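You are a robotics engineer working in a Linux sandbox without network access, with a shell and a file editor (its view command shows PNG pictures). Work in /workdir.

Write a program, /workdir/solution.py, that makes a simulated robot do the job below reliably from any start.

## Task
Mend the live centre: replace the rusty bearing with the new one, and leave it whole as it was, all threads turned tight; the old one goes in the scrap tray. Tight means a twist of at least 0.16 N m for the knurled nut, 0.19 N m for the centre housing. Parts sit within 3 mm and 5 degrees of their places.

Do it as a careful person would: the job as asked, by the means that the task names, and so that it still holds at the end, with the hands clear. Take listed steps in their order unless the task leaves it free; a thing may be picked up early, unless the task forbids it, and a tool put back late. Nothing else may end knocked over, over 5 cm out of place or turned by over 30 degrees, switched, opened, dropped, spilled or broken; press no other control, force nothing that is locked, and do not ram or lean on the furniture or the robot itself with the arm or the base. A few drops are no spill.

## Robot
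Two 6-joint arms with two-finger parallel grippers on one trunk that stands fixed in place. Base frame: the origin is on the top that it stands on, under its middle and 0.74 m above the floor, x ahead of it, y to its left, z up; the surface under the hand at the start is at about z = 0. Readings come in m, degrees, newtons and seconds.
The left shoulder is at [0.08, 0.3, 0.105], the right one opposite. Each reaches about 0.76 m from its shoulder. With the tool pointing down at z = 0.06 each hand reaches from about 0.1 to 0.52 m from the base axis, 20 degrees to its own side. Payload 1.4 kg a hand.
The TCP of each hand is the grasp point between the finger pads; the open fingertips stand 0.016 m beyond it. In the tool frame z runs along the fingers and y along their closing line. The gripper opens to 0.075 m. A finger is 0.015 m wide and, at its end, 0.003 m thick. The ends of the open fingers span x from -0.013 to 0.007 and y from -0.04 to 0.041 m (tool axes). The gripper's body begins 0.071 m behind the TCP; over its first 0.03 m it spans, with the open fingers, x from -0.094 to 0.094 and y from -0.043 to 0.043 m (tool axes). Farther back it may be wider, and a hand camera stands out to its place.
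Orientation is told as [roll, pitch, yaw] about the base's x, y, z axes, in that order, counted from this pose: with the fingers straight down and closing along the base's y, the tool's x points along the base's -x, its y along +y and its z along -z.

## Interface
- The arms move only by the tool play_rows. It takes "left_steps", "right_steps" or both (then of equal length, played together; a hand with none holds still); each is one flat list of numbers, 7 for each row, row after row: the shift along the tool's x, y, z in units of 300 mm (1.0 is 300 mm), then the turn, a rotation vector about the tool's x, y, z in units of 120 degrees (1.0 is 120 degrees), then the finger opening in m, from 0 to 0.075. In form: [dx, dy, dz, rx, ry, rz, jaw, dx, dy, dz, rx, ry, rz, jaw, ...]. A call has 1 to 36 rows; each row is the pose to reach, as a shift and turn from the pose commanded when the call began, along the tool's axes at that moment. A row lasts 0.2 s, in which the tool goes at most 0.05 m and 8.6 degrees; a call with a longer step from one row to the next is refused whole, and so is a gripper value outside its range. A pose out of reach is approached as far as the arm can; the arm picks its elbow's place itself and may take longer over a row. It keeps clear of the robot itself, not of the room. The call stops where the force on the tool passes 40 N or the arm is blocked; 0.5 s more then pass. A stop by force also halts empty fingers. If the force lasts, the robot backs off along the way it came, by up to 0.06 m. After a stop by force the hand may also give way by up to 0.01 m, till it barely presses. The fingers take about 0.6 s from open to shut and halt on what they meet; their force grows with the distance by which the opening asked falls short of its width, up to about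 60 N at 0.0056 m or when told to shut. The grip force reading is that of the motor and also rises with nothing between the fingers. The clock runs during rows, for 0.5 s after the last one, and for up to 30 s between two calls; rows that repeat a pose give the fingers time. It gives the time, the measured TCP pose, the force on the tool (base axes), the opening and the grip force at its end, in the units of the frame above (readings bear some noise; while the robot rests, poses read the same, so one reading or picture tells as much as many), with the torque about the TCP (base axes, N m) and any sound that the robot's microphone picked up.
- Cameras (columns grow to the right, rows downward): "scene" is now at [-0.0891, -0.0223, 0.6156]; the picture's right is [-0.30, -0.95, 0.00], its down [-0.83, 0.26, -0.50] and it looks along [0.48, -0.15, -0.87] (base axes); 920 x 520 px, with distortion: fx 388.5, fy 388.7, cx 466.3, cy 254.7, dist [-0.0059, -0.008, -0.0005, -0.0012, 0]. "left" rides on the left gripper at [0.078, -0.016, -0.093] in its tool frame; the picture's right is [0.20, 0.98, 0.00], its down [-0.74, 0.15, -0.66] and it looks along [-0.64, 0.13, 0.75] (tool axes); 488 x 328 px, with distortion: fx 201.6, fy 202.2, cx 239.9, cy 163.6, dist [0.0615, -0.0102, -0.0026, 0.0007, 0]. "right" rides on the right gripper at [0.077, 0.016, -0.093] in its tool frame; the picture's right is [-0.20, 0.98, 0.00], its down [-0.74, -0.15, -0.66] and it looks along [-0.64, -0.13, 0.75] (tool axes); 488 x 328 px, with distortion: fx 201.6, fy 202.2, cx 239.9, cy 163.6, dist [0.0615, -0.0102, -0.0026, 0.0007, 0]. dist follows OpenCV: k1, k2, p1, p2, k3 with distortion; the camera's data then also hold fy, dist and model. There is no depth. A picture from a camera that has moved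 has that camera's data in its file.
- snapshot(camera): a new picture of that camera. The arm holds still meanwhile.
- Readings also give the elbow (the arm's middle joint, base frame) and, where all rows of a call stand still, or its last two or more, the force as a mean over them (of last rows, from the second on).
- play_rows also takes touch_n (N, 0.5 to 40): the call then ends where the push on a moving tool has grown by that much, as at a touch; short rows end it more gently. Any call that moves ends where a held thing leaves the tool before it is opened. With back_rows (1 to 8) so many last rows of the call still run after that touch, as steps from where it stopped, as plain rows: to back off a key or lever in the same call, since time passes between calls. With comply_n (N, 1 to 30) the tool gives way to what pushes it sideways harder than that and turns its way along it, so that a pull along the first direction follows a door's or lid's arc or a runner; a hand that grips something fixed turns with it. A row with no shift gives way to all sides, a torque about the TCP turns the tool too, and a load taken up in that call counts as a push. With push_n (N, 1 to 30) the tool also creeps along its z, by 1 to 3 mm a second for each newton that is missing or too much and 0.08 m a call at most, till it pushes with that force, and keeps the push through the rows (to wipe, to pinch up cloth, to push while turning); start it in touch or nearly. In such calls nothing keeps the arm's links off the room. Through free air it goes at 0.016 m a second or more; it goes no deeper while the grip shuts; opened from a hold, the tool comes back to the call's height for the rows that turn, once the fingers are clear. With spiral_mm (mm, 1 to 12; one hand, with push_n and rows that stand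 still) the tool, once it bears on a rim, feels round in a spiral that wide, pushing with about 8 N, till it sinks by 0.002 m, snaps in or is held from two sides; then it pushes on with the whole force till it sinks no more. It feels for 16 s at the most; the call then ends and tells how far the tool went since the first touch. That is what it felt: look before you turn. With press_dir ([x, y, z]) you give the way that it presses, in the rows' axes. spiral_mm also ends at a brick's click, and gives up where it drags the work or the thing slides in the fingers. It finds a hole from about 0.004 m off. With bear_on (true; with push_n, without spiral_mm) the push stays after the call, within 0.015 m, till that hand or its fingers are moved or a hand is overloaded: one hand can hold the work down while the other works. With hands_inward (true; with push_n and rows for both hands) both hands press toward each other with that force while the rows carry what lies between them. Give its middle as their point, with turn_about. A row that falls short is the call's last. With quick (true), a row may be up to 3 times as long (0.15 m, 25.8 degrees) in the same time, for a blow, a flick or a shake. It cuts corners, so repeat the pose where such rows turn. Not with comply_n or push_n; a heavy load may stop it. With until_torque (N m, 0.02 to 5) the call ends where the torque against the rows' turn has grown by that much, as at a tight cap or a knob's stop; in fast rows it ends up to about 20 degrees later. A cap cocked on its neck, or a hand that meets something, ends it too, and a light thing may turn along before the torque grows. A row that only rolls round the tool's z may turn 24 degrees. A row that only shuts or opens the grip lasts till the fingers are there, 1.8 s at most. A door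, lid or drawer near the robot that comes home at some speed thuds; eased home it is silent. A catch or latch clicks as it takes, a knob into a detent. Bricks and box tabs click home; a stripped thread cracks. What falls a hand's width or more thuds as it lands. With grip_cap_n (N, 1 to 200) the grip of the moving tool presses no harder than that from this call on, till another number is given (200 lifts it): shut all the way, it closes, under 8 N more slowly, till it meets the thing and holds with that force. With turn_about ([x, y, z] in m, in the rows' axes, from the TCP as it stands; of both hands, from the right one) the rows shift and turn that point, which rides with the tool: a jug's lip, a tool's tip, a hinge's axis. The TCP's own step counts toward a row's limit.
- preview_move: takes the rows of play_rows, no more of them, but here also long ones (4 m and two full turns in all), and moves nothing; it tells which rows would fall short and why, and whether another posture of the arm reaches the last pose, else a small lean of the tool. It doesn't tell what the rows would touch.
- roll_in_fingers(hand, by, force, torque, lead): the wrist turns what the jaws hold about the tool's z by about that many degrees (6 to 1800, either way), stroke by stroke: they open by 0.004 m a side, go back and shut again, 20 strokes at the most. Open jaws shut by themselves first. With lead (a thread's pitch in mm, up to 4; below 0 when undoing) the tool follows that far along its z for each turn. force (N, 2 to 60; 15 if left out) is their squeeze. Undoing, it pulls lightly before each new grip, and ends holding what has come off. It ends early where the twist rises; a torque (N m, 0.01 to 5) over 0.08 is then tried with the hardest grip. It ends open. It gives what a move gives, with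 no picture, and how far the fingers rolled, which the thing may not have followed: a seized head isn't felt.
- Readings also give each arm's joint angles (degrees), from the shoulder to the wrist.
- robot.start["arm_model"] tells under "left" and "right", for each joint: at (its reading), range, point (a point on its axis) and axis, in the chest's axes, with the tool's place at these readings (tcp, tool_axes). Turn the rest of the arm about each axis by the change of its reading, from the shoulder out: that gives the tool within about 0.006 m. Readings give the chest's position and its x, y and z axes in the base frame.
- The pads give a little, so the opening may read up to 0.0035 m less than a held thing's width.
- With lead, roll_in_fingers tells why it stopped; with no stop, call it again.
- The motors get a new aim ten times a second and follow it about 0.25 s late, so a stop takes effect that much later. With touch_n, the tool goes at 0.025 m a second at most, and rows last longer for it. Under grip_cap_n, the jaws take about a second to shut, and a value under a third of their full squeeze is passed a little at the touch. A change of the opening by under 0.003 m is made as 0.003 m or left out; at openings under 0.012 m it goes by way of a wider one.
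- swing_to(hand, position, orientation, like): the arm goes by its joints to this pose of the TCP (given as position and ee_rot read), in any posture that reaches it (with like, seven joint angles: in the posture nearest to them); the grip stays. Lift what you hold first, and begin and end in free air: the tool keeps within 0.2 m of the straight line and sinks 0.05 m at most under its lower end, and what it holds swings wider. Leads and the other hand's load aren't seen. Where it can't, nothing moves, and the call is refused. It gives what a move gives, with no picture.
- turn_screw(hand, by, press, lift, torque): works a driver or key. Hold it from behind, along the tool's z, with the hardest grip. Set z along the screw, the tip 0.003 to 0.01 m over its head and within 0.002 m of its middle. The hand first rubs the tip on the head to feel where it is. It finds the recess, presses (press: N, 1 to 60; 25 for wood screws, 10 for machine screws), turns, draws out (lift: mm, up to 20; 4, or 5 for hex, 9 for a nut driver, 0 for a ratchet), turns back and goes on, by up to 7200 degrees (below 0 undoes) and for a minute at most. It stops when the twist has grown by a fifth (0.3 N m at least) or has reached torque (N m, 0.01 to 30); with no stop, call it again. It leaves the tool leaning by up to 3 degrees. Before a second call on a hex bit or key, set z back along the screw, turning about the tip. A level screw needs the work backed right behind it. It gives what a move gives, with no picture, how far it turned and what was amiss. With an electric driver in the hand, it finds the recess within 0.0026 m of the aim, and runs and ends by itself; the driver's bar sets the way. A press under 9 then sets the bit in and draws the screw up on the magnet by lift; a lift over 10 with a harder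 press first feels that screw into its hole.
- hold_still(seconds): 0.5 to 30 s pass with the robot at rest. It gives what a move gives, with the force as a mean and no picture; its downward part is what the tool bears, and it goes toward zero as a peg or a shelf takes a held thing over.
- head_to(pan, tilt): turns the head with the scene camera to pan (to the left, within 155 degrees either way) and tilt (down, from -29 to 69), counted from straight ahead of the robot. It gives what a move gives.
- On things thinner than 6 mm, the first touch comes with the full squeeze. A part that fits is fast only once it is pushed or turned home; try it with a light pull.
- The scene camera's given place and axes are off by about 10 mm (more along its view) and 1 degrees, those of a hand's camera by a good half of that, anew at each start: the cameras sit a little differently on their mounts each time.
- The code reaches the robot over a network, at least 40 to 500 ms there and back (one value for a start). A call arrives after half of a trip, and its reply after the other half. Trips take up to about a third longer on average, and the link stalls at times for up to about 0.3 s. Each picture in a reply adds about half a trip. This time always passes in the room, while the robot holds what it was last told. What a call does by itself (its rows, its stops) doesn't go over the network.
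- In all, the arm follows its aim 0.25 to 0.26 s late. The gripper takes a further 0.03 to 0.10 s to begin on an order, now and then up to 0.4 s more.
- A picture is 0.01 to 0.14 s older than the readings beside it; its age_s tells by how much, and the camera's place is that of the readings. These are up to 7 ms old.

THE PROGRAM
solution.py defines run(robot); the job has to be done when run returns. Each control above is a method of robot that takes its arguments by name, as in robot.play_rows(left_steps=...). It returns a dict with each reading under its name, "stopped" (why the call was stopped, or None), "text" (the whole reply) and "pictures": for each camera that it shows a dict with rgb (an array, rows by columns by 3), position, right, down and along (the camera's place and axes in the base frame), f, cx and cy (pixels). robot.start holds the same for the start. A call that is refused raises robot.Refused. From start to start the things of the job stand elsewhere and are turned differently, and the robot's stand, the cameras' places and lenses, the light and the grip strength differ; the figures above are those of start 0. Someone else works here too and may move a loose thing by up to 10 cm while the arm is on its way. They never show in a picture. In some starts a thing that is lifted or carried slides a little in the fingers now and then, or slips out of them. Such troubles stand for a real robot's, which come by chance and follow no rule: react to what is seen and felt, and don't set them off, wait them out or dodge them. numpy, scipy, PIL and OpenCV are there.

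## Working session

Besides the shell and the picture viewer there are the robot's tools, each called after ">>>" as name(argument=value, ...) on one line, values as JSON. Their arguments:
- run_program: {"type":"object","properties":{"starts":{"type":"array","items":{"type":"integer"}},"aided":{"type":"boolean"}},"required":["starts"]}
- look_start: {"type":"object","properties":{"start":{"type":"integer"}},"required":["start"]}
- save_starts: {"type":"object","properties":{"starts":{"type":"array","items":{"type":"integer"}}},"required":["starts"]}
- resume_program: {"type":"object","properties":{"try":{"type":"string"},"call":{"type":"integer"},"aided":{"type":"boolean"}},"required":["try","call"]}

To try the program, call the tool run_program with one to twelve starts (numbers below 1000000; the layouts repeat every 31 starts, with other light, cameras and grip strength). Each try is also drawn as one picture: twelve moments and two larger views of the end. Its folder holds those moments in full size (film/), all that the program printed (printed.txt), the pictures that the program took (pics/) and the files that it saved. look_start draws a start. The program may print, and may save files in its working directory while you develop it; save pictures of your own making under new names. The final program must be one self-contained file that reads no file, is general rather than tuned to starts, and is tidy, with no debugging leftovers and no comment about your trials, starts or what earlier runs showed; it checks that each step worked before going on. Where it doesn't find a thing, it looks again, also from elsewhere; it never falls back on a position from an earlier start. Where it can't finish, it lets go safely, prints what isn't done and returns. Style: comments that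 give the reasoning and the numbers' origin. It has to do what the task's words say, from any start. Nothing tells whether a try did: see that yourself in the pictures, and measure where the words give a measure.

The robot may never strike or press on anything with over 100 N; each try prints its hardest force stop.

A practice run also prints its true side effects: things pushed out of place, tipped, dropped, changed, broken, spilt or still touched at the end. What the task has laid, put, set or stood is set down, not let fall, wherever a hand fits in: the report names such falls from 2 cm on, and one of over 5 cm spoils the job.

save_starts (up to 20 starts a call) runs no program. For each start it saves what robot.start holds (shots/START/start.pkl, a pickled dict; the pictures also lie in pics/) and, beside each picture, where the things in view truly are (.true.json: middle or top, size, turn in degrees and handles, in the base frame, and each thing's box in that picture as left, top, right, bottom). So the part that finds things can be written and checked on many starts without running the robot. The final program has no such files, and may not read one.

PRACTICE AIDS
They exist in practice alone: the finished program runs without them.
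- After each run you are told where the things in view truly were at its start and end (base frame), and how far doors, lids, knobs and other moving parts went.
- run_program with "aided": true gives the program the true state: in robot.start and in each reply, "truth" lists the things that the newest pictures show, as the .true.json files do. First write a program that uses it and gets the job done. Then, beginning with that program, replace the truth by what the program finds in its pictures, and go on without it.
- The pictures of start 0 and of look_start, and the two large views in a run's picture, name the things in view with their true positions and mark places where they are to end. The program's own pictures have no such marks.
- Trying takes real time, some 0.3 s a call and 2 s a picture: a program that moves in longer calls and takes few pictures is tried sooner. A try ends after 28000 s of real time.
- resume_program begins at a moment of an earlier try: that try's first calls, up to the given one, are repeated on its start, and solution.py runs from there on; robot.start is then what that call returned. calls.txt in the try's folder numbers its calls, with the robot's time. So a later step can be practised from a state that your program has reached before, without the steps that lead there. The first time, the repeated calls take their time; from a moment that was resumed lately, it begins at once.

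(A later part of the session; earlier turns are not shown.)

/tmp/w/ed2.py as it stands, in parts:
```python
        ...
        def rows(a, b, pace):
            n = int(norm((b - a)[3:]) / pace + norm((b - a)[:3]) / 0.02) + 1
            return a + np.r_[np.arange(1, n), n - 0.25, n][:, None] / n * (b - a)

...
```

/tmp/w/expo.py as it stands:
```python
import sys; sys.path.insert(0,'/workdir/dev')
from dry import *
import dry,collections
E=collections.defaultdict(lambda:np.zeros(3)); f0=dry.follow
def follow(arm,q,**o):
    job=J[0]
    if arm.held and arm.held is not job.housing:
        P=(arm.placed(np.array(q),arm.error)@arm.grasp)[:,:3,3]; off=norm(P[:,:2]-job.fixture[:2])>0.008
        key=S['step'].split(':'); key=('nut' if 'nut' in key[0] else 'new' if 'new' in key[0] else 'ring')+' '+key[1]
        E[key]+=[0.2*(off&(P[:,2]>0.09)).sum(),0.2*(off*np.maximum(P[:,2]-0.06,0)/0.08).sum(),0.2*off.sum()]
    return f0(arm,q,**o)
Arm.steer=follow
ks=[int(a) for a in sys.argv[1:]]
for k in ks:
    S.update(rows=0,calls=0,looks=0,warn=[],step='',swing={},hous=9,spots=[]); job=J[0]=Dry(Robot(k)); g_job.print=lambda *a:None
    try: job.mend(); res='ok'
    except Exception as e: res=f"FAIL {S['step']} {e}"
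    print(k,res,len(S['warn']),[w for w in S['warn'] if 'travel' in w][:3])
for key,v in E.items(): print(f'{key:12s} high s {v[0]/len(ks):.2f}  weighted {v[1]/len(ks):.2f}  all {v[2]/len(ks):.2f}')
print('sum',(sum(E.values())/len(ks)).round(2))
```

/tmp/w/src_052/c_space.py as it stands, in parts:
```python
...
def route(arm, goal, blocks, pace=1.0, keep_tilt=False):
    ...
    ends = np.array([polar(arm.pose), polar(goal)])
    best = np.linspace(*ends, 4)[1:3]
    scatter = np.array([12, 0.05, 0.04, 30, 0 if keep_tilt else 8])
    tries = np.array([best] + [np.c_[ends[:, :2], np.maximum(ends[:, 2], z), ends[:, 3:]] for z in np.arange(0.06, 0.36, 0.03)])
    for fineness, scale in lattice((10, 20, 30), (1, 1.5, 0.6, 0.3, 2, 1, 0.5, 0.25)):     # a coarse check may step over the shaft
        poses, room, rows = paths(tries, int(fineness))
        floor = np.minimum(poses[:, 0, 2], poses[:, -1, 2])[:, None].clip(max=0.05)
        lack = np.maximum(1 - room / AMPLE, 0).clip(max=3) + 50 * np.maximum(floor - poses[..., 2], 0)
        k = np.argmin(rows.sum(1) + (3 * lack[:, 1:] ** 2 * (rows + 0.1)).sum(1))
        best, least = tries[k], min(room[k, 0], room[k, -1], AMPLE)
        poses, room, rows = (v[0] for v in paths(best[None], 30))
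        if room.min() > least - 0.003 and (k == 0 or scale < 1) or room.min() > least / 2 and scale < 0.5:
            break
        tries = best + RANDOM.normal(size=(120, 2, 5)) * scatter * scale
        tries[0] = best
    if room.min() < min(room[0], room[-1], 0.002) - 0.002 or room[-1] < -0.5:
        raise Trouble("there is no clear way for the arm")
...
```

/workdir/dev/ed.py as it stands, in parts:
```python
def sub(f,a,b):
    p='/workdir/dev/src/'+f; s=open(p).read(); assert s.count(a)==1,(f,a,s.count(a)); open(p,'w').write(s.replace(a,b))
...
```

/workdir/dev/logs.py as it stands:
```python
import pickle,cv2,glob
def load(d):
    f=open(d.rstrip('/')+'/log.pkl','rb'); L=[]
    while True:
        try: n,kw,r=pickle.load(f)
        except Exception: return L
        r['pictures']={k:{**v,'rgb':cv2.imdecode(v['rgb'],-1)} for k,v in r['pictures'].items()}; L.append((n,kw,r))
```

```bash
cd /workdir; sed -n 1,340p dev/src/g_job.py
```

```text
from f_bench import *


# ---------------------------------------------------------------- the job

HOUSING_TILT = 35                           # only tilted so far can the hand lift it over the nut
SHANK_HOLD = 0.119                          # the TCP over the housing's rim, when carrying it
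SHANK_END = 0.138                           # and when standing it up
TIGHT = 0.26                                # N m: a third more than the 0.19 that is asked
# Over a thread's last 25 degrees the twist climbs to about 0.38 N m, and there the part seats.  The grip
# is set to slip a little above that, so that no thread can strip.  The pads' friction is about 0.38,
# so a grip of F slips at a twist of 0.38 F times the part's width.
SLIP_TWIST = 0.48


class Job(Bench):

    def __init__(self, robot):
        super().__init__(robot)
        self.steps = [*((part, self.park) for part in (self.housing, self.nut, *self.rings)), (self.rusty, self.scrap),
                      *((part, self.mount) for part in (self.new, *self.rings[::-1], self.nut, self.housing))]

    def mend(self):
        self.map_table()
        self.calibrate(self.arm)
        while self.steps:
            self.carry(*self.steps[0])
            del self.steps[0]
        self.stow(*self.arms)

    def calibrate(self, arm):
        """The first look at the fixture is from beside it, as the hand may still be 2 cm off."""
        foot, ahead = self.on_axis(PLATE_TOP), np.array([-0.065, 0, 0.175])
        for yaws in (np.arange(-90, 91, 10), np.arange(30, 111, 10), np.arange(-110, -29, 10)):
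            try:
                self.go(arm, placing(foot, ahead, *self.stance(arm, [foot], ahead, tilts=(10, 0, 20, 30), yaws=yaws, give=15)), rest=1)
                if arm.camera_share < 0.85:     # the fingers stood before something dark at the start
                    self.find_camera(arm, self.snap(arm.side))
                return self.sight_fixture(arm)
            except Trouble as trouble:
                print(f"Looking again: {trouble}.")
        raise Trouble("the hand camera does not find the fixture")

    def carry(self, part, put):
        """Takes a part from wherever it is and puts it; after any mishap it starts from what it finds."""
        mishap = False
        self.watch()
        for _ in range(30):
            say(f"=== {part.name}: {put.__name__}")  #DEV
            for arm in self.arms:
                arm.span = arm.SPAN if part.spot is None else part.gape
            try:
                if mishap:
                    mishap = False
                    self.recover()
                    self.watch()
                arm = self.scrapper() if put == self.scrap else self.arm
                if put == self.mount and part.mounted and part.sure:
                    return self.tighten(part) if part.turns else None
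                if arm.held is part:
                    put(arm, part)
                    if put != self.mount:
                        return
                elif self.other(arm).held is part:
                    self.park(self.other(arm), part, arm)
                elif part.mounted:
                    self.take_off(part)
                elif part.spot is None:
                    self.find(part)
                elif part is self.housing and part.axis is None:
                    self.take_up_housing(arm, part)
                else:
                    self.take_up(arm, part)
            except (Trouble, self.robot.Refused) as trouble:
                print(f"{part.name.capitalize()}: {trouble}; trying again.")
                mishap = True
                if isinstance(trouble, Missed) or part.spot is not None:    # missed twice, it is not on the shaft
                    part.mounted, part.sure = part.mounted and part.sure, False
                if part.spot is not None and isinstance(trouble, Cramped if part is self.housing else (Cramped, Misfit)):
                    part.lose()             # it may only have seemed to be there
        raise Trouble(f"the {part.name} would not go where it belongs")

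    def reaches(self, arm, point, without, tilts=TILTS[:5]):
        """The room that the hand has at this point of the table; as a rule, a nearly upright hand."""
        points = point[..., None, :] + np.outer([0.002, 0.04], UP)
        return stances(arm, points, TIPS_POINT, self.blocks(arm, without), tilts=tilts)[..., 2]

    def scrapper(self):
        if self.tray is None:
            return self.arm
        return max((self.arm, self.helper), key=lambda arm: min(self.reaches(arm, self.tray[:3] + 0.07 * UP, ["tray"]), 0.02))

    def recover(self):
        """Takes stock after a mishap, and draws the hands up and out of the work."""
        for arm in (a for a in self.arms if a not in self.stowed):
            arm.whim = RANDOM.uniform(-35, 35)      # the next try is not to be the same as this one
            part = arm.held
            over_shaft = arm.at_shaft if part else norm(arm.pose[:2] - self.fixture[:2]) < 0.025
            if part and not arm.has(part, slid=True):
                arm.held, part.sure = None, False
                if over_shaft:
                    part.fall_on_shaft()
                elif part is self.housing:  # it may still stand there, in the hand's way
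                    part.spot = arm.pose[:3] * [1, 1, 0]
            elif part:
                self.sight_held(arm, self.look(arm))
                if over_shaft and arm.held_at[2] < SHAFT_TOP + 0.008:   # not clear of it: back down it goes
                    self.slide_down(arm, part, arm.pose)
                    arm.held = None
                    part.fall_on_shaft()
            if arm.held:
                rise = 0 if over_shaft else 0.04 - arm.held_at[2]
            else:
                housing = self.place_of(self.housing)
                round_housing = housing is not None and norm(arm.pose[:2] - housing[:2]) < 0.04
                arm.grip(max(arm.jaw, 0.055 if over_shaft or round_housing else 0 if arm.jaw else min(arm.opening + 0.012, 0.075)), load=0)
                rise = (0.19 if housing is None else housing[2] + 0.19 if round_housing else 0.16 if over_shaft else 0.06) - arm.pose[2]
            if rise > 0.003:
                arm.line(moved(arm.pose, rise * UP), rest=1)

    # -- on the table

    def take_up(self, wanted, part):
        """Goes for a loose part with the wanted arm, or with the other if that gets at it much better."""
        def access(arm):
            upright, anyhow = (self.reaches(arm, part.spot, [part, "plate"], tilts) - 0.006 * (arm is not wanted) for tilts in (TILTS[:5], TILTS))
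            return max(min(upright, 0.008), min(anyhow, 0.004))

        arm = max((wanted, self.other(wanted)), key=access)
        if not arm.calibrated:
            with suppress(Trouble):         # the look at the part makes up for most of the arm's error
                self.calibrate(arm)
        if part is self.housing:
            self.stand_up(arm, part)
        elif part.axis is not None:
            self.lay_flat(arm, part, (-15, *TILTS))
        else:
            self.take_up_ring(arm, part, np.add(TILTS, self.least_tilt() if arm is self.arm else 0))

    def take_up_ring(self, arm, part, tilts):
        yaw, tilt, room = stances(arm, part.spot + np.outer([0.002, 0.03], UP), TIPS_POINT, self.blocks(arm, [part]), tilts, face=UP)
        say(f"  stance yaw_rel {wrap(yaw-arm.bearing_to(part.spot)):.0f} tilt {tilt:.0f} room {room*1000:.0f}")  #DEV
        if room < 0.005:                    # about what the hand may be off
            return self.draw_out(arm, part)
        if not self.look_from(arm, part, placing(part.spot + 0.03 * UP, TIPS_POINT, yaw, tilt)):
            return
        # The fingertips go down onto the table, so that they take the ring by its whole height.
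        corner = TIP_HALF * abs(sind(tilt))
        low = placing(part.spot + corner * UP, TIPS_POINT, yaw, tilt)
        arm.settle(moved(low, 0.008 * UP), within=0.0025)
        if arm.touch_down(low) > 0.007:
            raise Trouble("a finger came down on something")
        touched = arm.aim is not None       # else the robot stopped it short
        table = apply(arm.tool, TIPS_POINT[None])[0, 2] - 0.002 - corner
        self.take(arm, part, np.r_[part.spot[:2], table] if touched else part.spot)
        self.sight_taken(arm, 0.0004 if touched else 0.002)
        arm.line(moved(arm.pose, 0.03 * UP), grip_cap_n=CARRY_GRIP)
        self.check_hold(arm)

    def look_from(self, arm, part, pose):
        """Goes over a loose part with the fingers ready for it; tells whether it lies as was thought."""
        self.go(arm, pose, jaw=arm.span, rest=1)
        return self.sight_loose(arm, part)

    def sight_loose(self, arm, part):
        """Finds a part under the hand; tells whether it is near enough to take from here."""
        view, spot, axis, pivot = self.look(arm), part.spot, part.axis, frame(0.7 * part.height * UP)

        def place(values):                  # the hand's slant is known to a degree, so the part seems to lean about where it is taken
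            return inverse(view.frame) @ pivot @ nudge(values @ np.eye(5, 6)) @ inverse(pivot)

        seen = match(view, part.shape(), place, [*spot[:2], 0, 0, 0], [0.007, 0.007, 0.0015, 0.015, 0.015], tries=1200)
        say("  loose", part.name, seen, "off", (seen.values[:3] - spot) * 1000, tint_of(view, part.shape(), place(seen.values)))  #DEV
        near = spot * [1, 1, 0] + lattice(*[np.linspace(-0.015, 0.015, 11)] * 2, [0])
        found = self.judge(part, view, seen, near, SURE_TUMBLED if axis is None else SURE) or self.spy(part, view)
        if not (found and self.may_be(part, part.spot)) or self.is_other(part, view):
            part.spot = spot
            part.lose()
            return False
        return norm(part.spot[:2] - spot[:2]) < 0.012 and (part.axis is None) == (axis is None)

    def find(self, part):
        """Searches the table for a part; if it is not there, it may have fallen onto the shaft."""
        try:
            self.search(lambda view: self.spy(part, view), part.name, self.arm.pose, 0.25 if part is self.housing else 0.16)
        except Trouble:
            part.fall_on_shaft()
            raise

    def draw_out(self, arm, part):
        """Hooks a corner of the shut fingertips into a ring that lies too close to something, and draws it clear."""
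        shifts, arm.span = circle(0.04, 0, 12), 0.0
        ways = part.spot + shifts[:, None] * np.array([[0.2], [0.5], [1]]) + 0.001 * UP
        room = distances(ways, self.blocks(arm, [part])).min(-1)
        shift = shifts[np.argmax(room[:, -1] + 2 * room.min(1) + self.reaches(arm, part.spot + shifts, [part]).clip(max=0.015))]
        face = UP if part.axis is None else part.axis
        bore = (part.waist_height(face) + part.waist - 0.003) * UP
        # The lower corner is the hook.  The camera sees past it when the fingers are drawn back along their length.
        hooks = [TIPS_POINT + [side * TIP_HALF, 0, 0] + np.outer([0, 0, 1], [0.004, 0, 0.032]) for side in (-1, 1)]
        (yaw, tilt, room), hook = max(((stances(arm, part.spot + bore + np.outer([0, 1, 0], shift), hook, self.blocks(arm, [part]),
                                                side * np.array([30, 22, 38]), face=face), hook) for side, hook in zip((-1, 1), hooks)), key=lambda way: way[0][2])
        say(f"  hook yaw_rel {wrap(yaw-arm.bearing_to(part.spot)):.0f} tilt {tilt:.0f} room {room*1000:.0f}")  #DEV
        if room < -arm.berth:
            raise Cramped("the hand has no room to get at it")
        if self.look_from(arm, part, placing(part.spot + bore, hook[2], yaw, tilt)):
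            low = placing(part.spot + bore, hook[0], yaw, tilt)
            arm.settle(moved(low, 0.008 * UP))
            arm.touch_down(low, 0.01)
            arm.line(moved(arm.pose, shift - 0.002 * UP), step=0.01)
            arm.line(moved(arm.pose, 0.03 * UP))
            part.spot, part.axis = (part.spot + shift) * [1, 1, 0], None

    def yaws_across(self, arm, part, point):
        """The yaws, counted from the arm's line to that point, at which the fingers close square to a part's axis."""
        yaws = np.arange(-115, 116, 5)
        return yaws[part.askew(arm.bearing_to(point) + yaws) < 0.13]

    def lay_flat(self, arm, part, tilts):
        """Takes a ring that leans or stands on its edge across its level diameter, and puts it where it falls flat."""
        def tips(over):
            return part.spot + (max(part.waist_height(part.axis) - 0.006, 0.003) + over) * UP

        # Taken with a tilt, it can be turned farther toward level.
        yaw, tilt, room = stances(arm, np.array([tips(0), tips(0.04)]), TIPS_POINT, self.blocks(arm, [part, "plate"]), tilts,
                                  self.yaws_across(arm, part, part.spot), face=part.axis)
        say(f"  lay flat yaw_rel {wrap(yaw-arm.bearing_to(part.spot)):.0f} tilt {tilt:.0f} room {room*1000:.0f}")  #DEV
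        if room < 0.002:
            return self.draw_out(arm, part)
        if self.look_from(arm, part, placing(tips(0.04), TIPS_POINT, yaw, tilt)) and part.askew(yaw) < 0.35:
            arm.settle(placing(tips(0.02), TIPS_POINT, yaw, tilt), 0.003)
            arm.settle(placing(tips(0), TIPS_POINT, yaw, tilt))
            lean = atand(-about(2, yaw)[:, 0] @ part.axis, part.axis[2])
            R = about(2, yaw) @ about(1, (tilt - lean + 84) % 180 - 84 - tilt)     # either face may count as its top
            self.take(arm, part, part.spot + part.waist_height(part.axis) * UP - part.waist * R[:, 2], R)
            arm.line(moved(arm.pose, 0.04 * UP), grip_cap_n=CARRY_GRIP)
            self.check_hold(arm)
            self.park(arm, part)
            part.sure = False

    def turn_over(self, arm, part):
        """Rolls a ring onto its edge with all the tilt that the hand has at the table, and with a fresh hold on over."""
        def room(way):
            return clearance(arm, placing(way[0] + np.outer([0.002, 0.016], UP), TIPS_POINT, way[1], tilts), self.blocks(arm), 3).min()

        def put(tilt):
            self.go(arm, placing(spot + 0.06 * UP, arm.grasp[:3, 3], yaw, tilt), rest=1)
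            arm.shut_on(part, part.grip)    # or it would turn between the pads as it meets the table
            self.set_down(arm, part, spot, yaw, tilt)

        tilts = np.array([-30, 48])         # the nut stays on its edge from 68 degrees on
        spot, yaw = max(((spot, arm.bearing_to(spot) + yaw) for spot in self.ring_spots([arm], 7) for yaw in range(-60, 61, 15)), key=room)
        put(level_tilt(arm))
        self.take_up_ring(arm, part, tilts[:1])
        if arm.held:
            put(tilts[1])
            part.axis, part.sure = about(2, yaw)[:, 0], False
            part.spot = part.spot - 0.009 * part.axis       # half its thickness, and 3 mm as it tips upright
            self.lay_flat(arm, part, (-15,))

    def stand_up(self, arm, part):
        """Lifts the lying housing by the end of its shank, so lightly held that it swings upright between the pads."""
        def shank(z):
            return (part.spot + (SHANK_END - part.waist) * part.axis) * [1, 1, 0] + z * UP

        way = [shank(part.radius), shank(SHANK_END + 0.05)]
        yaw, tilt = self.stance(arm, way, TCP, [part], tilts=TILTS[:7], yaws=self.yaws_across(arm, part, way[0]), give=12)
        if self.look_from(arm, part, np.r_[part.spot + 0.17 * UP, yaw, tilt]) and part.askew(yaw) < 0.25:
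            arm.line(np.r_[shank(0.07), yaw, tilt])
            arm.settle(np.r_[shank(part.radius), yaw, tilt])
            arm.grip(0.0, grip_cap_n=30)
            if abs(arm.opening - 2 * part.SHANK) > 0.004:
                raise Missed("the fingers are not round its shank")
            stands = np.r_[shank(SHANK_END), yaw, tilt]
            arm.line(moved(stands, 0.015 * UP), step=0.01, load=part.weight, rest=3)    # hanging free, it comes plumb
            arm.line(moved(stands, 0.004 * UP), step=0.004, load=0, rest=2)
            part.spot, part.axis, part.sure = stands[:3] * [1, 1, 0], None, False
            arm.grip(part.gape)
            arm.line(moved(arm.pose, 0.055 * UP))

    def take_up_housing(self, arm, part):
        way = part.spot + SHANK_HOLD * UP + LIFT
        yaw, tilt = self.stance(arm, way, DRAWN_BACK, [part], tilts=(HOUSING_TILT,), give=10)
        if not self.look_from(arm, part, placing(way[2], DRAWN_BACK[2], yaw, tilt)):
            return
        part.sure = True
        for _ in range(2):
            arm.settle(placing(part.spot + SHANK_HOLD * UP, TCP, yaw, tilt))
            if not self.sight_loose(arm, part):
                raise Trouble("it is not between the fingers")
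            if norm(arm.pose[:2] - part.spot[:2]) < 0.0025:
                break
        self.take(arm, part, part.spot)
        arm.line(moved(arm.pose, 0.04 * UP), step=0.012, load=part.weight, rest=1)
        self.check_hold(arm)

    def take(self, arm, part, at, R=None):
        """Shuts the fingers on a part that stands at that place, or leans there with these axes."""
        arm.shut_on(part, part.grip)
        arm.grasp = inverse(arm.tool) @ frame(at, about(2, arm.pose[3]) if R is None else R)
        arm.grasp[1, 3] = 0                 # the fingers centre it
        arm.held, arm.taken, arm.pinch, arm.at_shaft = part, arm.grasp, arm.opening, part.mounted
        part.pick_up()

    def park(self, arm, part, taker=None):
        """Puts a part on the table, where the taker (if it is the other arm) can get at it too."""
        for _ in range(4):
            level, waist = level_tilt(arm), apply(arm.grasp, part.waist * UP[None])[0]
            if part is self.housing:
                spots, tilts = [self.housing_spot(arm, level)], [level]
            else:                           # let go much steeper than 50 degrees, a ring stays on its edge
                spots = self.ring_spots({arm, taker or arm}, 5)
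                tilts = [tilt for tilt in (level, *TILTS) if abs(tilt - level) < 51] + [np.clip(level, -30, 46)]
            ways = np.array(spots)[:, None] + np.outer([0.002, 0.06], UP) + part.waist * UP
            k = stances(arm, ways, waist, self.blocks(arm), tilts)[:, 2].clip(max=0.002).argmax()       # the first with room
            spot, (yaw, tilt) = spots[k], self.stance(arm, ways[k], waist, tilts=tilts)
            self.go(arm, placing(spot + 0.06 * UP, arm.grasp[:3, 3], yaw, tilt), rest=1)
            view = self.look(arm)
            self.sight_held(arm, view)
            if part is self.housing:
                tilt = level_tilt(arm)
                break
            if self.is_bare(arm, view, spot):
                break
            self.free = self.free[norm(self.free - spot) > 0.04]        # something has been put there
        self.set_down(arm, part, spot, yaw, tilt)

    def scrap(self, arm, part):
        for _ in range(4):
            if self.tray is None:
                self.search(self.spy_tray, "scrap tray", self.fixture)
            floor = self.tray[:3] + TRAY_FLOOR * UP
            yaw, tilt = self.stance(arm, floor + np.outer([0.005, 0.11], UP), arm.grasp[:3, 3], ["tray"], tilts=(level_tilt(arm), *TILTS))
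            self.go(arm, placing(floor + 0.11 * UP, arm.grasp[:3, 3], yaw, tilt), rest=1)
            expected, view = self.tray, self.look(arm)
            if not self.spy_tray(view):
                self.search(self.spy_tray, "scrap tray", expected)
            elif norm(self.tray[:2] - expected[:2]) < 0.02:
                return self.set_down(arm, part, self.tray[:3] + TRAY_FLOOR * UP, yaw, tilt)
        raise Trouble("the tray is not where it seemed to be")
```

```bash
cd /workdir; sed -n 340,670p dev/src/g_job.py
```

```text
    def set_down(self, arm, part, spot, yaw, tilt):
        askew = part.radius * abs(sind(tilt - level_tilt(arm)))
        low = placing(spot + askew * UP, arm.grasp[:3, 3], yaw, tilt)
        arm.line(moved(low, 0.014 * UP), rest=1)
        if part is self.housing:
            # Pushed down, it would tip with the soft wrist; so the arm only ceases to bear it.  That lowers it by 8 mm.
            arm.line(moved(low, 0.006 * UP), step=0.004, rest=1)
            say("  before unloading", (arm.pose - low)[:3] * 1000)  #DEV
            arm.line(moved(low, 0.004 * UP), load=0, rest=2)
            over = arm.pose[2] - low[2]
            say("  unloaded", (arm.pose - low)[:3] * 1000)  #DEV
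        else:
            over = arm.touch_down(low, 0.022)
        self.check_hold(arm)
        if over > (0.014 if part in (self.rusty, self.housing) else 0.009):     # their heights are less well known
            self.free = self.free[norm(self.free - spot) > 0.04]
            arm.line(moved(arm.pose, 0.03 * UP), load=part.weight)
            raise Trouble("it came down on something")
        part.spot = arm.held_at - askew * UP
        if part is self.rusty:              # fingers that open on the tray's floor would drag it
            arm.line(moved(arm.pose, 0.002 * UP), rest=1)
        self.let_go(arm, part.height + 0.035 - SHANK_HOLD if part is self.housing else 0.035)

    def let_go(self, arm, rise):
        part, arm.held = arm.held, None
        arm.grip(part.width + (0.035 if part is self.housing else 0.014), load=0)
        if rise:
            arm.line(moved(arm.pose, rise * UP))

    # -- on the shaft

    def over_shaft(self, part):
        """The pose from which the fingers go straight down round a part on the shaft."""
        arm = self.arm
        arm.whim = 0                        # the camera is gauged for one view of the shaft
        if part is self.housing:
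            heights = part.seat + SHANK_HOLD + np.array([0, 0.1])
            yaw, _ = self.stance(arm, [self.on_axis(z) for z in heights], TCP, ["shaft"], tilts=(HOUSING_TILT,))
            return np.r_[self.on_axis(0.237), yaw, 15]
        yaw, tilt = self.stance(arm, [self.on_axis(part.seat), self.on_axis(0.135)], TIPS_POINT, ["shaft"], tilts=(self.least_tilt(),), give=5)
        return placing(self.on_axis(0.142), TIPS_POINT, yaw, tilt)

    def take_off(self, part):
        arm, above = self.arm, self.over_shaft(part)
        self.go(arm, above, jaw=0.06 if part is self.housing else 0.05)
        if part is self.nut:
            self.wind_off(part)
        else:
            self.lift_off(part, above)
        arm.line(placing(self.seeming_axis(part, SHAFT_TOP + 0.014), arm.grasp[:3, 3], *self.level_pose(arm)[3:]), step=0.015)
        self.check_hold(arm)

    def level_pose(self, arm):
        return np.r_[arm.pose[:4], level_tilt(arm)]

    def lift_off(self, part, above):
        """Takes a ring, or unscrews and takes the housing, and lifts it a little to feel that it is free."""
        arm, raise_by, misses = self.arm, 0.0, 0
        # A ring that fell may hang anywhere from the shaft's shoulder down.
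        hangs = [] if part.sure or part.turns else list(np.arange(SHOULDER, part.seat + part.height - 0.001, -0.015))
        for _ in range(7 + len(hangs)):
            if part.turned < part.turns:
                self.reach_round(part)
                self.unscrew(part, part.turns + 0.25)
                part.turned = part.turns
            at = self.on_axis(hangs[0]) if hangs else self.place_of(part) + raise_by * UP
            if part is self.housing:
                hold = placing(at + SHANK_HOLD * UP, TCP, above[3], HOUSING_TILT)
                arm.grip(0.05)
                arm.line(np.r_[arm.pose[:3], above[3], arm.pose[4]])
            else:                           # the tips stay just clear of the ring below, which may be wider
                hold = placing(at + 0.0025 * UP, TIPS_POINT, *above[3:])
            arm.line(hold, jaw=max(arm.jaw, 0.05), rest=1)
            if part is self.housing:        # tilted so far, the camera looks over the fixture
                shift = self.sight_mounted(part, self.look(arm))
                part.shift = np.zeros(3) if shift is None else shift
                at, hold = at + part.shift, moved(hold, part.shift)
            else:
                self.sight_fixture(arm)
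            arm.settle(hold)
            try:
                self.take(arm, part, at)
            except Trouble as trouble:      # too wide is the ring below, too narrow the bare shaft
                if not hangs:
                    raise_by += -0.002 if isinstance(trouble, Missed) else 0.002
                    misses += isinstance(trouble, Missed)
                if misses == 2:
                    raise
                hangs = hangs[1:]
                arm.grip(0.05)
                continue
            # A thread catches again at the least turn forward, so it is turned back as it is lifted.
            lifted = moved(hold, 0.009 * UP, yaw=15 if part.turns else 0)
            arm.line(lifted, step=0.003, load=part.weight, rest=1)
            self.check_hold(arm)
            if lifted[2] - arm.pose[2] < 0.005:
                return
            arm.held, part.mounted, part.turned = None, True, max(part.turns - 0.5, 0)
            arm.grip(0.05, load=0)
        raise Trouble("it does not come off")

    def wind_off(self, part):
        """A nut that is let go at the end of its thread may spring off, so its last strokes pull it."""
        arm = self.arm
        self.reach_round(part)
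        low, high, tilt = self.unscrew(part, part.turns - 0.45)
        while part.turned < 2 * part.turns:
            self.wind(part, low, tilt)
            at = self.place_of(part)
            self.take(arm, part, at)
            arm.line(moved(arm.pose, 0.008 * UP), step=0.004)
            turned = self.turn(part, high, tilt, 0.008, pace=15, rest=1)
            self.check_hold(arm)
            say("  pulled", (arm.held_at - at) * 1000)  #DEV
            if arm.held_at[2] - at[2] > 0.005 + turned * PITCH / 2:
                return
            arm.held, part.mounted = None, True
            arm.grip(0.05)
        raise Trouble("it does not come off")

    def mount(self, arm, part):
        arm.whim, glanced, slid_over = 0, np.zeros(3), 0
        # Where it strikes the shaft's end, the next tries go round about what the camera says, and
        # against the way in which a ring glanced off.  The housing yields with the wrist, whichever side strikes.
        for aside in np.r_[np.zeros((2, 3)), circle(0.1 * part.radius, 0, 3), circle(0.18 * part.radius, 0, 5)]:
            level = self.hover(arm, part)
            if level is None:
                break
            target = self.seeming_axis(part, SHAFT_TOP) + aside - 0.4 * glanced
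            arm.plumb(arm.grasp[:3, 3], target, 0.006 if part is self.nut else 0.01)
            self.check_hold(arm)
            glanced = np.clip(arm.held_at - target, -0.004, 0.004) * [1, 1, 0] * (part is not self.housing)
            say("  dipped to", (arm.held_at - self.seeming_axis(part, SHAFT_TOP)) * 1000)  #DEV
            entered = arm.held_at[2] < target[2] - 0.004
            if self.start_thread(arm) if part is self.nut else entered and self.slide_down(arm, part, level):
                if not part.turns:
                    self.gauge(arm)
                part.mounted, part.turned = True, part.turns
                return self.let_go(arm, 0 if part.turns else SHAFT_TOP + 0.016 + TIP - arm.pose[2])
            print(f"The {part.name} did not go on; trying again.")
            arm.line(moved(level, 0.002 * UP, yaw=10 if part.turns else 0), step=0.012)
            self.check_hold(arm)
            slid_over += entered and part is self.nut
            if slid_over == 2:              # upside down after a fall, it looks the same but does not bite
                return self.turn_over(arm, part)
        self.park(arm, part)                # it sits badly in the fingers, and is taken afresh

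    def hover(self, arm, part):
        """Holds a part 9 mm over the shaft; gives the pose that has it level there, if there is one."""
        for _ in range(3):
            tilt = level_tilt(arm)
            ends = [self.seeming_axis(part, z) for z in (part.seat + part.turns * PITCH, SHAFT_TOP + 0.009)]
            try:
                level = placing(ends[1], arm.grasp[:3, 3], *self.stance(arm, ends, arm.grasp[:3, 3], ["shaft"], tilts=(tilt,), give=4))
            except Trouble as trouble:
                print(f"Held like this, {trouble}.")
                return None
            dip = atand(0.01, norm(self.fixture[:2] - arm.base))    # the shoulder tips it so far on the way down
            above = placing(ends[1], arm.grasp[:3, 3], level[3], tilt + dip)
            if not arm.at_shaft:
                self.go(arm, moved(above, 0.006 * UP))
            arm.at_shaft = True
            arm.line(above, rest=2, grip_cap_n=part.grip)
            self.check_hold(arm)
            self.sight_held(arm, self.look(arm) if part is self.housing else self.sight_fixture(arm))
            off = arm.held_at - ends[1]
            if norm(off[:2]) < 0.005 and abs(off[2]) < 0.0035 and abs(level_tilt(arm) - tilt) < 3:
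                break
        return placing(ends[1], arm.grasp[:3, 3], *level[3:])

    def slide_down(self, arm, part, level):
        """Lowers a part that is round the shaft; tells whether it has got to its seat."""
        def at(z):
            return placing(self.seeming_axis(part, z), arm.grasp[:3, 3], *level[3:])

        def gets_to(z, within):
            """It may catch on an edge, and is then wriggled round."""
            for wriggle in (0.002, 0.0035, 0):
                self.check_hold(arm)
                say(f"  stage {z:.3f} residual {(arm.pose-at(z))[:3]*1000}")  #DEV
                if arm.pose[2] - at(z)[2] < within:
                    return True
                if wriggle:
                    pushing = at(max(arm.held_at[2] - 0.008, z - 0.004))
                    arm.follow([moved(pushing, by) for by in circle(wriggle, 0, 11, 0, 450)] + [pushing, at(z - 0.002)], rest=1)
            return False

        seat = part.seat + part.turns * PITCH
        # Short stages keep the push small if it jams: the arm gives about 1 mm for each newton.
        for z in np.arange(arm.held_at[2] - 0.018, seat + 0.004, -0.02):
            arm.line(at(z), step=0.008, rest=1)
            if not gets_to(z, 0.007):
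                return False
        arm.touch_down(at(seat), 0.012)
        return gets_to(seat, 0.005)

    def start_thread(self, arm):
        """Turns the nut forward under the push that it has; if it has caught, a light pull does not lift it."""
        arm.line(moved(arm.pose, -0.003 * UP, yaw=-45))
        low = arm.pose
        arm.line(moved(low, 0.007 * UP), rest=1)
        self.check_hold(arm)
        say(f"  pull: rose {(arm.pose[2]-low[2])*1000:.1f}")  #DEV
        return arm.pose[2] - low[2] < 0.002

    # -- threads

    def hold_height(self, part):
        """The TCP's height for turning: low on the housing's shank, on nearly all of the nut."""
        return part.seat + np.clip(part.turned, 0, part.turns) * PITCH + (0.114 if part is self.housing else 0.001 + TIP)

    def swing(self, part):
        """The widest clear range of yaw for turning a part, and the tilt for it."""
        arm, yaws, best = self.arm, np.arange(-125, 126, 5), (0, 0, 0, 0)
        heights = self.hold_height(part) + PITCH * (np.array([[0], [part.turns + 1]]) - part.turned)
        # Close to its base the arm cannot hold the hand quite upright; a lean costs less than short strokes.
        for tilt, lean in lattice((0, 8, 16, 24) if part is self.housing else (0, 5, 10), (0.5, 2, 3.5)):
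            poses = stack(*self.fixture[:2], heights, arm.bearing_to(self.fixture) + yaws, tilt)
            clear = (clearance(arm, poses, self.blocks(arm, ["shaft"]), lean) > 0.008).all(0)
            for run in np.split(np.arange(len(yaws)), np.flatnonzero(np.diff(clear)) + 1):
                if clear[run[0]]:
                    low, high = yaws[run[[0, -1]]]
                    best = max(best, (min(high - low, 150) - 2 * tilt - 30 * (lean - 0.5), low, high, tilt))
        say("  swing", np.array(best))  #DEV
        if best[0] < 20:
            raise Trouble("the hand has no room to turn it")
        return best[1:]

    def sweep_to(self, part, yaw, tilt, rise=0.0, pace=23):
        """Rows that turn the hand about the shaft, to a yaw that is counted from the arm's line."""
        here, bearing = self.arm.pose, self.arm.bearing_to(self.fixture)
        there = np.r_[self.on_axis(self.hold_height(part) + rise), bearing + yaw, tilt]
        here[3] = bearing + wrap(here[3] - bearing)
        n = int(norm((there - here)[3:]) / pace + norm((there - here)[:3]) / 0.02) + 1
        return here + np.r_[np.arange(1, n), n - 0.25, n][:, None] / n * (there - here)

    def wind(self, part, yaw, tilt):
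        """Opens the fingers and turns them back round the part."""
        arm, rows = self.arm, self.sweep_to(part, yaw, tilt)
        arm.follow(rows, jaw=part.width + 0.018, rest=1)
        say("  wound off", (arm.pose - rows[-1])[:3] * 1000)  #DEV
        arm.settle(rows[-1], 0.004)

    def turn(self, part, yaw, tilt, rise=0.0, pace=23, **options):
        """Turns the gripped part; gives the turns that the hand made."""
        arm, bearing = self.arm, self.arm.bearing_to(self.fixture)
        first, before = wrap(arm.pose[3] - bearing), part.turned
        part.turned += (yaw - first) / 360
        rows = self.sweep_to(part, yaw, tilt, rise, pace)
        rows[:, :3] = rows[-1, :3]          # on the axis from the first row on
        done = arm.follow(rows, **options)
        turned = wrap(arm.pose[3] - bearing) - first
        part.turned = before + (turned - np.clip(turned, -3, 3)) / 360      # 3 degrees go in wind-up
        say(f"  stroke turned {part.turned:.2f} by {turned:.0f}", arm.stopped)  #DEV
        if not arm.has(part) or not done and "torque" not in arm.stopped:
            raise Trouble("the fingers lost it in turning")
        return part.turned - before

    def stroke(self, part, first, last, tilt, grip, **options):
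        """Winds to the first yaw, grips and turns to the last; tells whether the twist stopped it."""
        self.wind(part, first, tilt)
        self.arm.shut_on(part, grip)
        self.turn(part, last, tilt, **options)
        return "torque" in self.arm.stopped

    def reach_round(self, part):
        """Lowers the open fingers round a threaded part, and looks at the fixture."""
        arm = self.arm
        if norm(arm.pose[:2] - self.fixture[:2]) > 0.02:
            self.go(arm, self.over_shaft(part), jaw=0.055)
        low, high, tilt = self.swing(part)
        yaw = arm.bearing_to(self.fixture) + np.clip(0, low, high)
        arm.line(np.r_[self.on_axis(self.hold_height(part)), yaw, tilt], jaw=max(arm.jaw, 0.05), rest=1)
        self.sight_fixture(arm)

    def unscrew(self, part, until):
        """Undoes a thread up to so many turns; gives the swing."""
        low, high, tilt = self.swing(part)
        while part.turned < until - 0.05:
            self.stroke(part, max(low, high - 360 * (until - part.turned) - 3), high, tilt, HARD_GRIP)
        return low, high, tilt

    def drive_home(self, part, first, tilt, grip):
        """A slow stroke finds where the twist rises; 14 degrees more then seat the part.  Tells whether it rose."""
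        rose = self.stroke(part, first, first - 40, tilt, grip, pace=3, until_torque=TIGHT)
        if rose:
            self.turn(part, wrap(self.arm.pose[3] - self.arm.bearing_to(self.fixture)) - 14, tilt, pace=3, rest=1)
        return rose

    def tighten(self, part):
        """Runs a part down until the twist stops the hand.  A fast stroke overshoots and springs back, so it is not the last."""
        self.reach_round(part)
        arm, (low, high, tilt) = self.arm, self.swing(part)
        grip, stops = SLIP_TWIST / (0.38 * part.width) + 3, 0           # the grip comes out 3 N under its cap
        for _ in range(int((max(part.turned, 0) + 2.5) * 360 / (high - low)) + 3):      # a thread may catch late
            stopped = (self.stroke(part, high, low, tilt, grip * (1.3 if part.turned < -1 else 1), until_torque=TIGHT)
                       and self.drive_home(part, min((low + high) / 2 + 27, high), tilt, grip))
            stops = stops + 1 if stopped else 0
            # A side load may hide 0.15 N m of the twist from the reading, so three stops running count as well.
            twist, tight = arm.twist, stopped and (arm.twist > TIGHT or stops == 3)
            if tight:
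                break
        arm.grip(0.05)
        self.reach_round(part)
        if not tight or part.turned > 1.7:  # 2.5 mm short of its seat
            part.turned = part.turned if tight else part.turns
            part.sure = False
            raise Trouble("it sticks on its thread" if tight else "it turns without getting tight")
        part.turned = 0
        arm.line(np.r_[self.on_axis(0.237 if part is self.housing else 0.158), arm.pose[3:]])
        print(f"The {part.name} is tight: it stood a twist of {twist:.2f} N m.")

    def give_up(self, trouble):
        print(f"Stopped: {trouble}. Not done:", ", ".join(f"{put.__name__} the {part.name}" for part, put in self.steps) or "folding the arms")
        for step in (self.recover, lambda: [self.park(arm, arm.held) for arm in self.arms if arm.held], lambda: self.stow(*self.arms)):
            try:
                step()
            except (Trouble, self.robot.Refused) as further:
                print(f"In letting go: {further}.")


def run(robot):
    job = Job(robot)
    try:
        job.mend()
        print("The live centre is mended.")
    except Exception as trouble:            # whatever went wrong, the hands are to be left empty and clear
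        job.give_up(trouble)
```

```bash
cd /workdir; cp -r dev/src /tmp/w/src_055; python3 - <<'E'
import sys; sys.path.insert(0,'/workdir/dev')
from ed import *
sub('c_space.py','''        k = np.argmin(rows.sum(1) + (3 * lack[:, 1:] ** 2 * (rows + 0.1)).sum(1))''',
'''        # A ring that falls from high up bounces far, so what is held is carried low.
        aloft = 3 * np.clip((poses[:, 1:, 2] - 0.07) / 0.08, 0, 2) * bool(arm.held and not keep_tilt)
        k = np.argmin((rows * (1 + aloft) + 3 * lack[:, 1:] ** 2 * (rows + 0.1)).sum(1))''')
E
time python3 /tmp/w/expo.py 1 6 13 24 2>&1 | tail -20
```

```text
1 ok 0 []
6 ok 0 []
13 ok 0 []
24 ok 0 []
nut park     high s 1.60  weighted 1.60  all 4.25
ring park    high s 5.30  weighted 5.03  all 17.45
ring scrap   high s 2.25  weighted 1.94  all 5.10
new mount    high s 1.55  weighted 1.49  all 4.25
ring mount   high s 6.85  weighted 6.59  all 13.45
nut mount    high s 1.15  weighted 1.16  all 2.20
sum [18.7  17.81 46.7 ]
real	1m47.401s
user	1m39.470s
sys	0m8.761s
```

```bash
cd /workdir; python3 /tmp/w/slips.py 44 2>&1 | tail -70; cat /tmp/w/slips.py
```

```text
044_start68    thrust race: park          row  5/5  g   30 z 0.156 pitch   -1 dist 0.004 fwd -0.003 side -0.003 z 0.083 tilt 0
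044_start68    red bearing: mount         row  3/3  g   31 z 0.048 pitch   -1 dist 0.007 fwd +0.007 side -0.002 z 0.005 tilt 0
044_start72    thrust race: park          row  5/5  g   33 z 0.158 pitch   -0 dist 0.019 fwd +0.005 side +0.018 z 0.083 tilt 0
044_start72    brass spacer: park         row  2/3  g    0 z 0.081 pitch    2 dist 0.020 fwd +0.003 side +0.020 z 0.077 tilt 0
044_start72    centre housing: mount      row  5/6  g   56 z 0.192 pitch  -41 dist 0.028 fwd -0.009 side -0.026 z 0.078 tilt 0
044_start81    brass spacer: park         row 10/10 g   32 z 0.074 pitch    1 dist 0.050 fwd -0.050 side -0.002 z 0.007 tilt 0
044_start97    brass spacer: park         row  3/3  g    0 z 0.082 pitch    2 dist 0.009 fwd +0.004 side +0.008 z 0.077 tilt 1
045_start106   green seal: park           row  5/5  g   31 z 0.035 pitch   -7 dist 0.030 fwd -0.020 side -0.023 z 0.004 tilt 0
045_start110   brass spacer: park         row  3/3  g    0 z 0.083 pitch   -3 dist 0.015 fwd -0.009 side -0.012 z 0.079 tilt 0
045_start72    brass spacer: mount        row  1/3  g    0 z 0.045 pitch    3 dist 0.006 fwd -0.003 side -0.005 z 0.007 tilt 0
046_start16    x: x                       row  3/3  g   60 z 0.163 pitch  -15 unseen
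046_start2     x: x                       row  3/3  g   59 z 0.160 pitch   -8 unseen
047_start72    centre housing: park       row  5/7  g   56 z 0.245 pitch  -34 dist 0.022 fwd -0.008 side +0.021 z 0.129 tilt 0
049_start116   distance ring: park        row  2/3  g    0 z 0.107 pitch    0 dist 0.003 fwd -0.001 side -0.003 z 0.103 tilt 1
049_start117   brass spacer: park         row  2/3  g    0 z 0.081 pitch   -3 dist 0.016 fwd -0.006 side -0.015 z 0.077 tilt 0
049_start118   brass spacer: park         row  6/6  g   31 z 0.155 pitch   -1 dist 0.005 fwd +0.000 side -0.005 z 0.070 tilt 0
049_start118   brass spacer: park         row  9/9  g   31 z 0.079 pitch  -24 dist 0.007 fwd -0.004 side +0.006 z 0.007 tilt 180
049_start123   centre housing: mount      row  6/6  g   58 z 0.185 pitch  -39 dist 0.015 fwd -0.009 side -0.012 z 0.078 tilt 0
049_start125   thrust race: mount         row  3/3  g   30 z 0.048 pitch   -3 dist 0.018 fwd -0.009 side +0.015 z 0.006 tilt 0
050_start130   knurled nut: park          row  6/10 g   31 z 0.171 pitch    1 dist 0.027 fwd +0.005 side +0.026 z 0.006 tilt 0
050_start131   distance ring: park        row  4/4  g   33 z 0.158 pitch   -4 dist 0.012 fwd -0.005 side -0.011 z 0.093 tilt 0
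050_start132   thrust race: park          row  5/7  g   34 z 0.139 pitch   -3 dist 0.140 fwd +0.026 side -0.137 z 0.006 tilt 0
050_start132   rusty bearing: scrap       row  4/8  g   31 z 0.162 pitch  -12 dist 0.555 fwd +0.541 side -0.127 z 0.011 tilt 93
050_start133   distance ring: park        row 10/10 g   32 z 0.074 pitch   -1 dist 0.006 fwd -0.006 side +0.000 z 0.004 tilt 0
050_start135   knurled nut: mount         row  4/7  g   32 z 0.176 pitch   -2 dist 0.092 fwd +0.060 side +0.070 z 0.006 tilt 180
050_start135   knurled nut: mount         row  7/7  g   31 z 0.076 pitch    2 dist 0.015 fwd -0.011 side -0.010 z 0.006 tilt 180
050_start137   knurled nut: park          row  6/10 g   30 z 0.181 pitch   -4 dist 0.799 fwd -0.742 side -0.298 z -0.067 tilt 136
050_start138   distance ring: park        row  7/8  g   32 z 0.083 pitch   -2 dist 0.048 fwd -0.021 side -0.042 z 0.004 tilt 0
050_start138   centre housing: mount      row  5/6  g   52 z 0.185 pitch  -42 dist 0.015 fwd -0.015 side +0.000 z 0.120 tilt 1
050_start139   knurled nut: park          row  5/5  g   35 z 0.032 pitch   -0 dist 0.004 fwd +0.001 side -0.004 z 0.006 tilt 0
050_start139   rusty bearing: scrap       row  5/5  g   32 z 0.082 pitch    0 dist 0.006 fwd +0.004 side -0.004 z 0.065 tilt 0
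051_start19    knurled nut: turn_over     row  6/16 g   32 z 0.230 pitch  -10 dist 0.257 fwd +0.147 side +0.211 z 0.015 tilt 83
052_start19    knurled nut: mount         row  3/3  g   31 z 0.060 pitch   -9 dist 0.035 fwd -0.034 side -0.007 z 0.006 tilt 0
052_start22    knurled nut: turn_over     row  7/10 g   33 z 0.145 pitch   -0 dist 0.047 fwd +0.041 side +0.022 z 0.006 tilt 0
052_start22    knurled nut: turn_over     row  3/3  g   34 z 0.049 pitch    1 dist 0.008 fwd +0.003 side -0.007 z 0.006 tilt 0
053_start130   green seal: park           row  7/7  g   31 z 0.074 pitch   -1 dist 0.063 fwd -0.062 side -0.005 z 0.004 tilt 0
053_start138   centre housing: mount      row  5/6  g   52 z 0.189 pitch  -43 dist 0.021 fwd -0.020 side +0.007 z 0.078 tilt 0
053_start140   centre housing: park       row  5/7  g   60 z 0.268 pitch  -45 dist 0.026 fwd -0.026 side +0.001 z 0.129 tilt 0
053_start140   brass spacer: park         row  6/6  g   34 z 0.156 pitch   -1 dist 0.008 fwd -0.003 side -0.007 z 0.070 tilt 0
053_start141   distance ring: park        row  2/3  g    0 z 0.108 pitch   -3 dist 0.014 fwd -0.010 side -0.010 z 0.102 tilt 1
053_start141   new bearing: mount         row  6/6  g   12 z 0.170 pitch   -8 dist 0.157 fwd +0.112 side -0.110 z 0.006 tilt 0
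053_start81    new bearing: mount         row  8/19 g   12 z 0.248 pitch  -29 dist 0.208 fwd +0.175 side +0.113 z 0.006 tilt 0
055_start157   centre housing: park       row  4/7  g   59 z 0.246 pitch  -40 dist 0.021 fwd -0.018 side +0.011 z 0.129 tilt 0
055_start157   centre housing: park       row  5/7  g   59 z 0.258 pitch  -41 dist 0.019 fwd -0.016 side +0.011 z 0.129 tilt 0
055_start158   thrust race: mount         row  3/3  g   34 z 0.047 pitch   -1 dist 0.003 fwd +0.002 side +0.001 z 0.035 tilt 0
055_start158   knurled nut: mount         row  3/3  g   33 z 0.049 pitch   -1 dist 0.012 fwd -0.003 side +0.012 z 0.006 tilt 0
055_start160   red bearing: park          row 11/11 g   30 z 0.077 pitch   -1 dist 0.020 fwd -0.018 side -0.008 z 0.005 tilt 0
055_start160   thrust race: park          row  5/5  g   30 z 0.155 pitch   -1 dist 0.002 fwd -0.001 side -0.002 z 0.083 tilt 0
055_start161   knurled nut: park          row  7/15 g   31 z 0.185 pitch   -4 dist 0.205 fwd -0.050 side +0.198 z 0.006 tilt 0
import glob,re,sys,numpy as np
for d in sorted(glob.glob('/workdir/runs/0[3-9]*_start*')):
    if int(d.split('/')[-1][:3])<int(sys.argv[1]): continue
    try: L=open(d+'/out.txt').read().split('\n')
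    except: continue
    cur='x: x'
    for i,l in enumerate(L):
        if l.startswith('==='): cur=l[4:]
        if 'left the tool' in l and 'p=[' in l and 'play_' in l:
            m=re.search(r't=([\d.]+) \w+ (\w) n=(\d+) p=\[(.*?)\] e=\[(.*?)\]',l); p=np.array(eval(m[4]))/1000; e=eval(m[5])
            row=re.search(r'row (\d+)',l)
            name=cur.split(':')[0]; key={'knurled nut':'nut','green seal':'seal','red bearing':'red','distance ring':'distance','thrust race':'thrust','brass spacer':'brass'}.get(name,name)
            pos=None
            for l2 in L[i+1:i+60]:
                if l2.strip().startswith('T ') and key in l2.split('[')[0]:
                    pos=np.array(eval(re.search(r'(\[.*?\])',l2)[1])); tilt=re.search(r'tilt (\S+)',l2)[1]; break
            pg=None
            for l2 in L[i-1::-1]:
                m2=re.search(r'p=\[(.*?)\] e=\[(.*?)\].* g=([\d.]+)',l2)
                if m2: pg=float(m2[3]); p0=np.array(eval(m2[1]))/1000; break
            if pos is None: s='unseen'
            else:
                dd=pos[:2]-p[:2]; a=np.radians(e[2]); s=f"dist {np.hypot(*dd):.3f} fwd {dd@[np.cos(a),np.sin(a)]:+.3f} side {dd@[-np.sin(a),np.cos(a)]:+.3f} z {pos[2]:.3f} tilt {tilt}"
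            print(f"{d.split('/')[-1]:14s} {cur:26s} row {row[1] if row else '-':>2s}/{m[3]:2s} g {pg:4.0f} z {p[2]:.3f} pitch {e[1]:4.0f} {s}")
```

```bash
cd /workdir; sed -n 1,200p dev/dry.py
```

```text
"""Kinematic dry run of the whole job: python3 dev/dry.py [-v] starts..."""
import sys,glob,pickle,json,time,builtins,traceback; sys.path[:0]=['/workdir/dev','/workdir/dev/src']
from logs import load
V='-v' in sys.argv; 
builtins.say=(lambda *a:print(*a)) if V else (lambda *a:None); builtins.keep_view=lambda *a:None; builtins.tint_of=lambda *a:''; builtins.check_held=lambda a:None
import g_job,b_arm
from g_job import *
np.set_printoptions(precision=3,suppress=True,linewidth=200)
class Robot:
    class Refused(Exception): pass
    def __init__(s,k):
        d=sorted(glob.glob(f'/workdir/runs/017_start{k}')+glob.glob(f'/workdir/runs/019_start{k}')+glob.glob(f'/workdir/runs/020_start{k}')+glob.glob(f'/workdir/runs/02[3-9]_start{k}'))
        for x in d[::-1]:
            L=load(x); P=[l[2] for l in L if l[0]=='snapshot' and 'scene' in l[2]['pictures']]
            if P: break
        s.start=L[0][2]; s.pic=P[0]; s.k=k
    def head_to(s,**k): pass
    def snapshot(s,**k): return s.pic
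class FV:
    layers=np.ones((2,2,4))
    def project(s,p): return p
    def sample(s,im,p): return np.ones(len(p))
J=[None]; S={}
def follow(arm,q,jaw=None,rest=0,load=None,**o):
    job=J[0]; poses=arm.placed(q,arm.error)[:,:3,3]; n=len(q)
    arm.stopped=''; arm.twist=0.4
    if 'until_torque' in o and J[0].now.turned<0: arm.stopped='torque'; return False
    dense=np.vstack([np.linspace(a,b,5)[1:] for a,b in zip([arm.q,*q],q)])
    near=[p for p in job.parts if p.spot is not None and norm(poses[:,:2]-p.spot[:2]).min()<0.018]
    w=near+(['shaft'] if norm(poses[:,:2]-job.fixture[:2]).max()<0.04 else [])+(['tray'] if job.tray is not None and norm(poses[:,:2]-job.tray[:2]).max()<0.03 else [])
    bl=job.blocks(arm,w); c,r=body(arm,dense); D=distances(c,bl)-r[:,None]; k=np.unravel_index(D.argmin(),D.shape)
    sc=self_clearance(arm,dense).min(); lim=np.minimum(dense-arm.chain.limits[0],arm.chain.limits[1]-dense).min(0)
    who=[f.name for f in traceback.extract_stack() if f.filename.endswith(('g_job.py','f_bench.py'))][2:] or ['stow']
    S['rows']+=n+rest+4; S['calls']+=1
    if D.min()<0.006 or sc<0.001 or lim.min()<1.5: S['warn'].append(f"{S['step']} {'/'.join(who)} room {D.min()*1000:.0f} (start {D[0].min()*1000:.0f}) ball {k[1]} block {k[2]} self {sc*1000:.0f} lim j{lim.argmin()+1} {lim.min():.1f}")
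    if job.housing.spot is not None and job.housing not in w: S['hous']=min(S['hous'],(distances(c,job.housing.blocks(job.housing.spot))-r[:,None]).min())
    arm.q=q[-1]; arm.aim=arm.q; arm.way=np.zeros(6); arm.miss=np.zeros(6)
    if jaw is not None: arm.jaw=float(np.ravel(jaw)[-1])
    if load is not None: arm.load=load
    return True
Arm.steer=follow; Arm.has=lambda s,p,slid=0:s.jaw==0
def touch(s,pose,beyond=0): s.line(pose,step=0.008,rest=1); return 0.0
Arm.touch_down=touch
class Dry(Job):
    def look(s,arm): S['looks']+=1; return FV()
    def sight_fixture(s,arm): arm.calibrated=True; return s.look(arm)
    def sight_held(s,*a): return True
    def sight_taken(s,*a): pass
    def sight_mounted(s,part,view,*a): return np.zeros(3)
    def watch(s): pass
    def find_camera(s,arm,view): arm.camera_share=1; arm.camera=arm.told_camera
    def draw_out(s,arm,part):
        b=part.spot; Job.draw_out(s,arm,part); print('    draw_out',part.name,arm.side,b,part.spot)
    def gauge(s,arm): pass
    def is_bare(s,*a): return True
    def sight_loose(s,arm,part): s.look(arm); return True
    def spy_tray(s,view): return True if isinstance(view,FV) else Job.spy_tray(s,view)
    def map_table(s):
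        Job.map_table(s)
        if s.robot.k==0: s.tray=np.array([0.15,-0.49,0,92])
    def start_thread(s,*a): return True
    def stroke(s,part,first,last,*a,**k):
        s.now=part; t=part.turned; r=Job.stroke(s,part,first,last,*a,**k)
        if r: part.turned=0
        return r
    def swing(s,part):
        r=Job.swing(s,part); S['swing'][part.name[:3]]=tuple(map(int,r)); return r
    def carry(s,part,put):
        S['step']=f'{part.name}:{put.__name__}'; return Job.carry(s,part,put)
    def recover(s): raise RuntimeError('recover')
    def set_down(s,arm,part,spot,*a):
        S['spots'].append((part.name[:3],arm.side[0],*(spot[:2]*1000).round().astype(int).tolist())); Job.set_down(s,arm,part,spot,*a)
if __name__=='__main__':
  for k in [int(a) for a in sys.argv[1:] if a!='-v'] or range(31):
    S.update(rows=0,calls=0,looks=0,warn=[],step='',swing={},hous=9,spots=[]); t=time.time()
    job=J[0]=Dry(Robot(k)); g_job.print=(lambda *a: print('   ',*a) if 'is tight' not in a[0] else None)
    try: job.mend(); res='ok'
    except Exception as e: res=f"FAIL {S['step']} {e} "+' '.join(f'{f.name}:{f.lineno}' for f in traceback.extract_tb((e.__context__ or e).__traceback__))
    print(k,job.arm and job.arm.side,res,f"t~{S['rows']*0.2:.0f} calls {S['calls']} looks {S['looks']} cpu {time.time()-t:.0f} swing {S['swing']} hous {S['hous']*1000:.0f} {[x for x in S['spots'] if x[0] in('cen','new','rus')]}")
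    if V: print(S['spots'])
    for w in S['warn'][:(99 if V else 4)]: print('      ',w)
```

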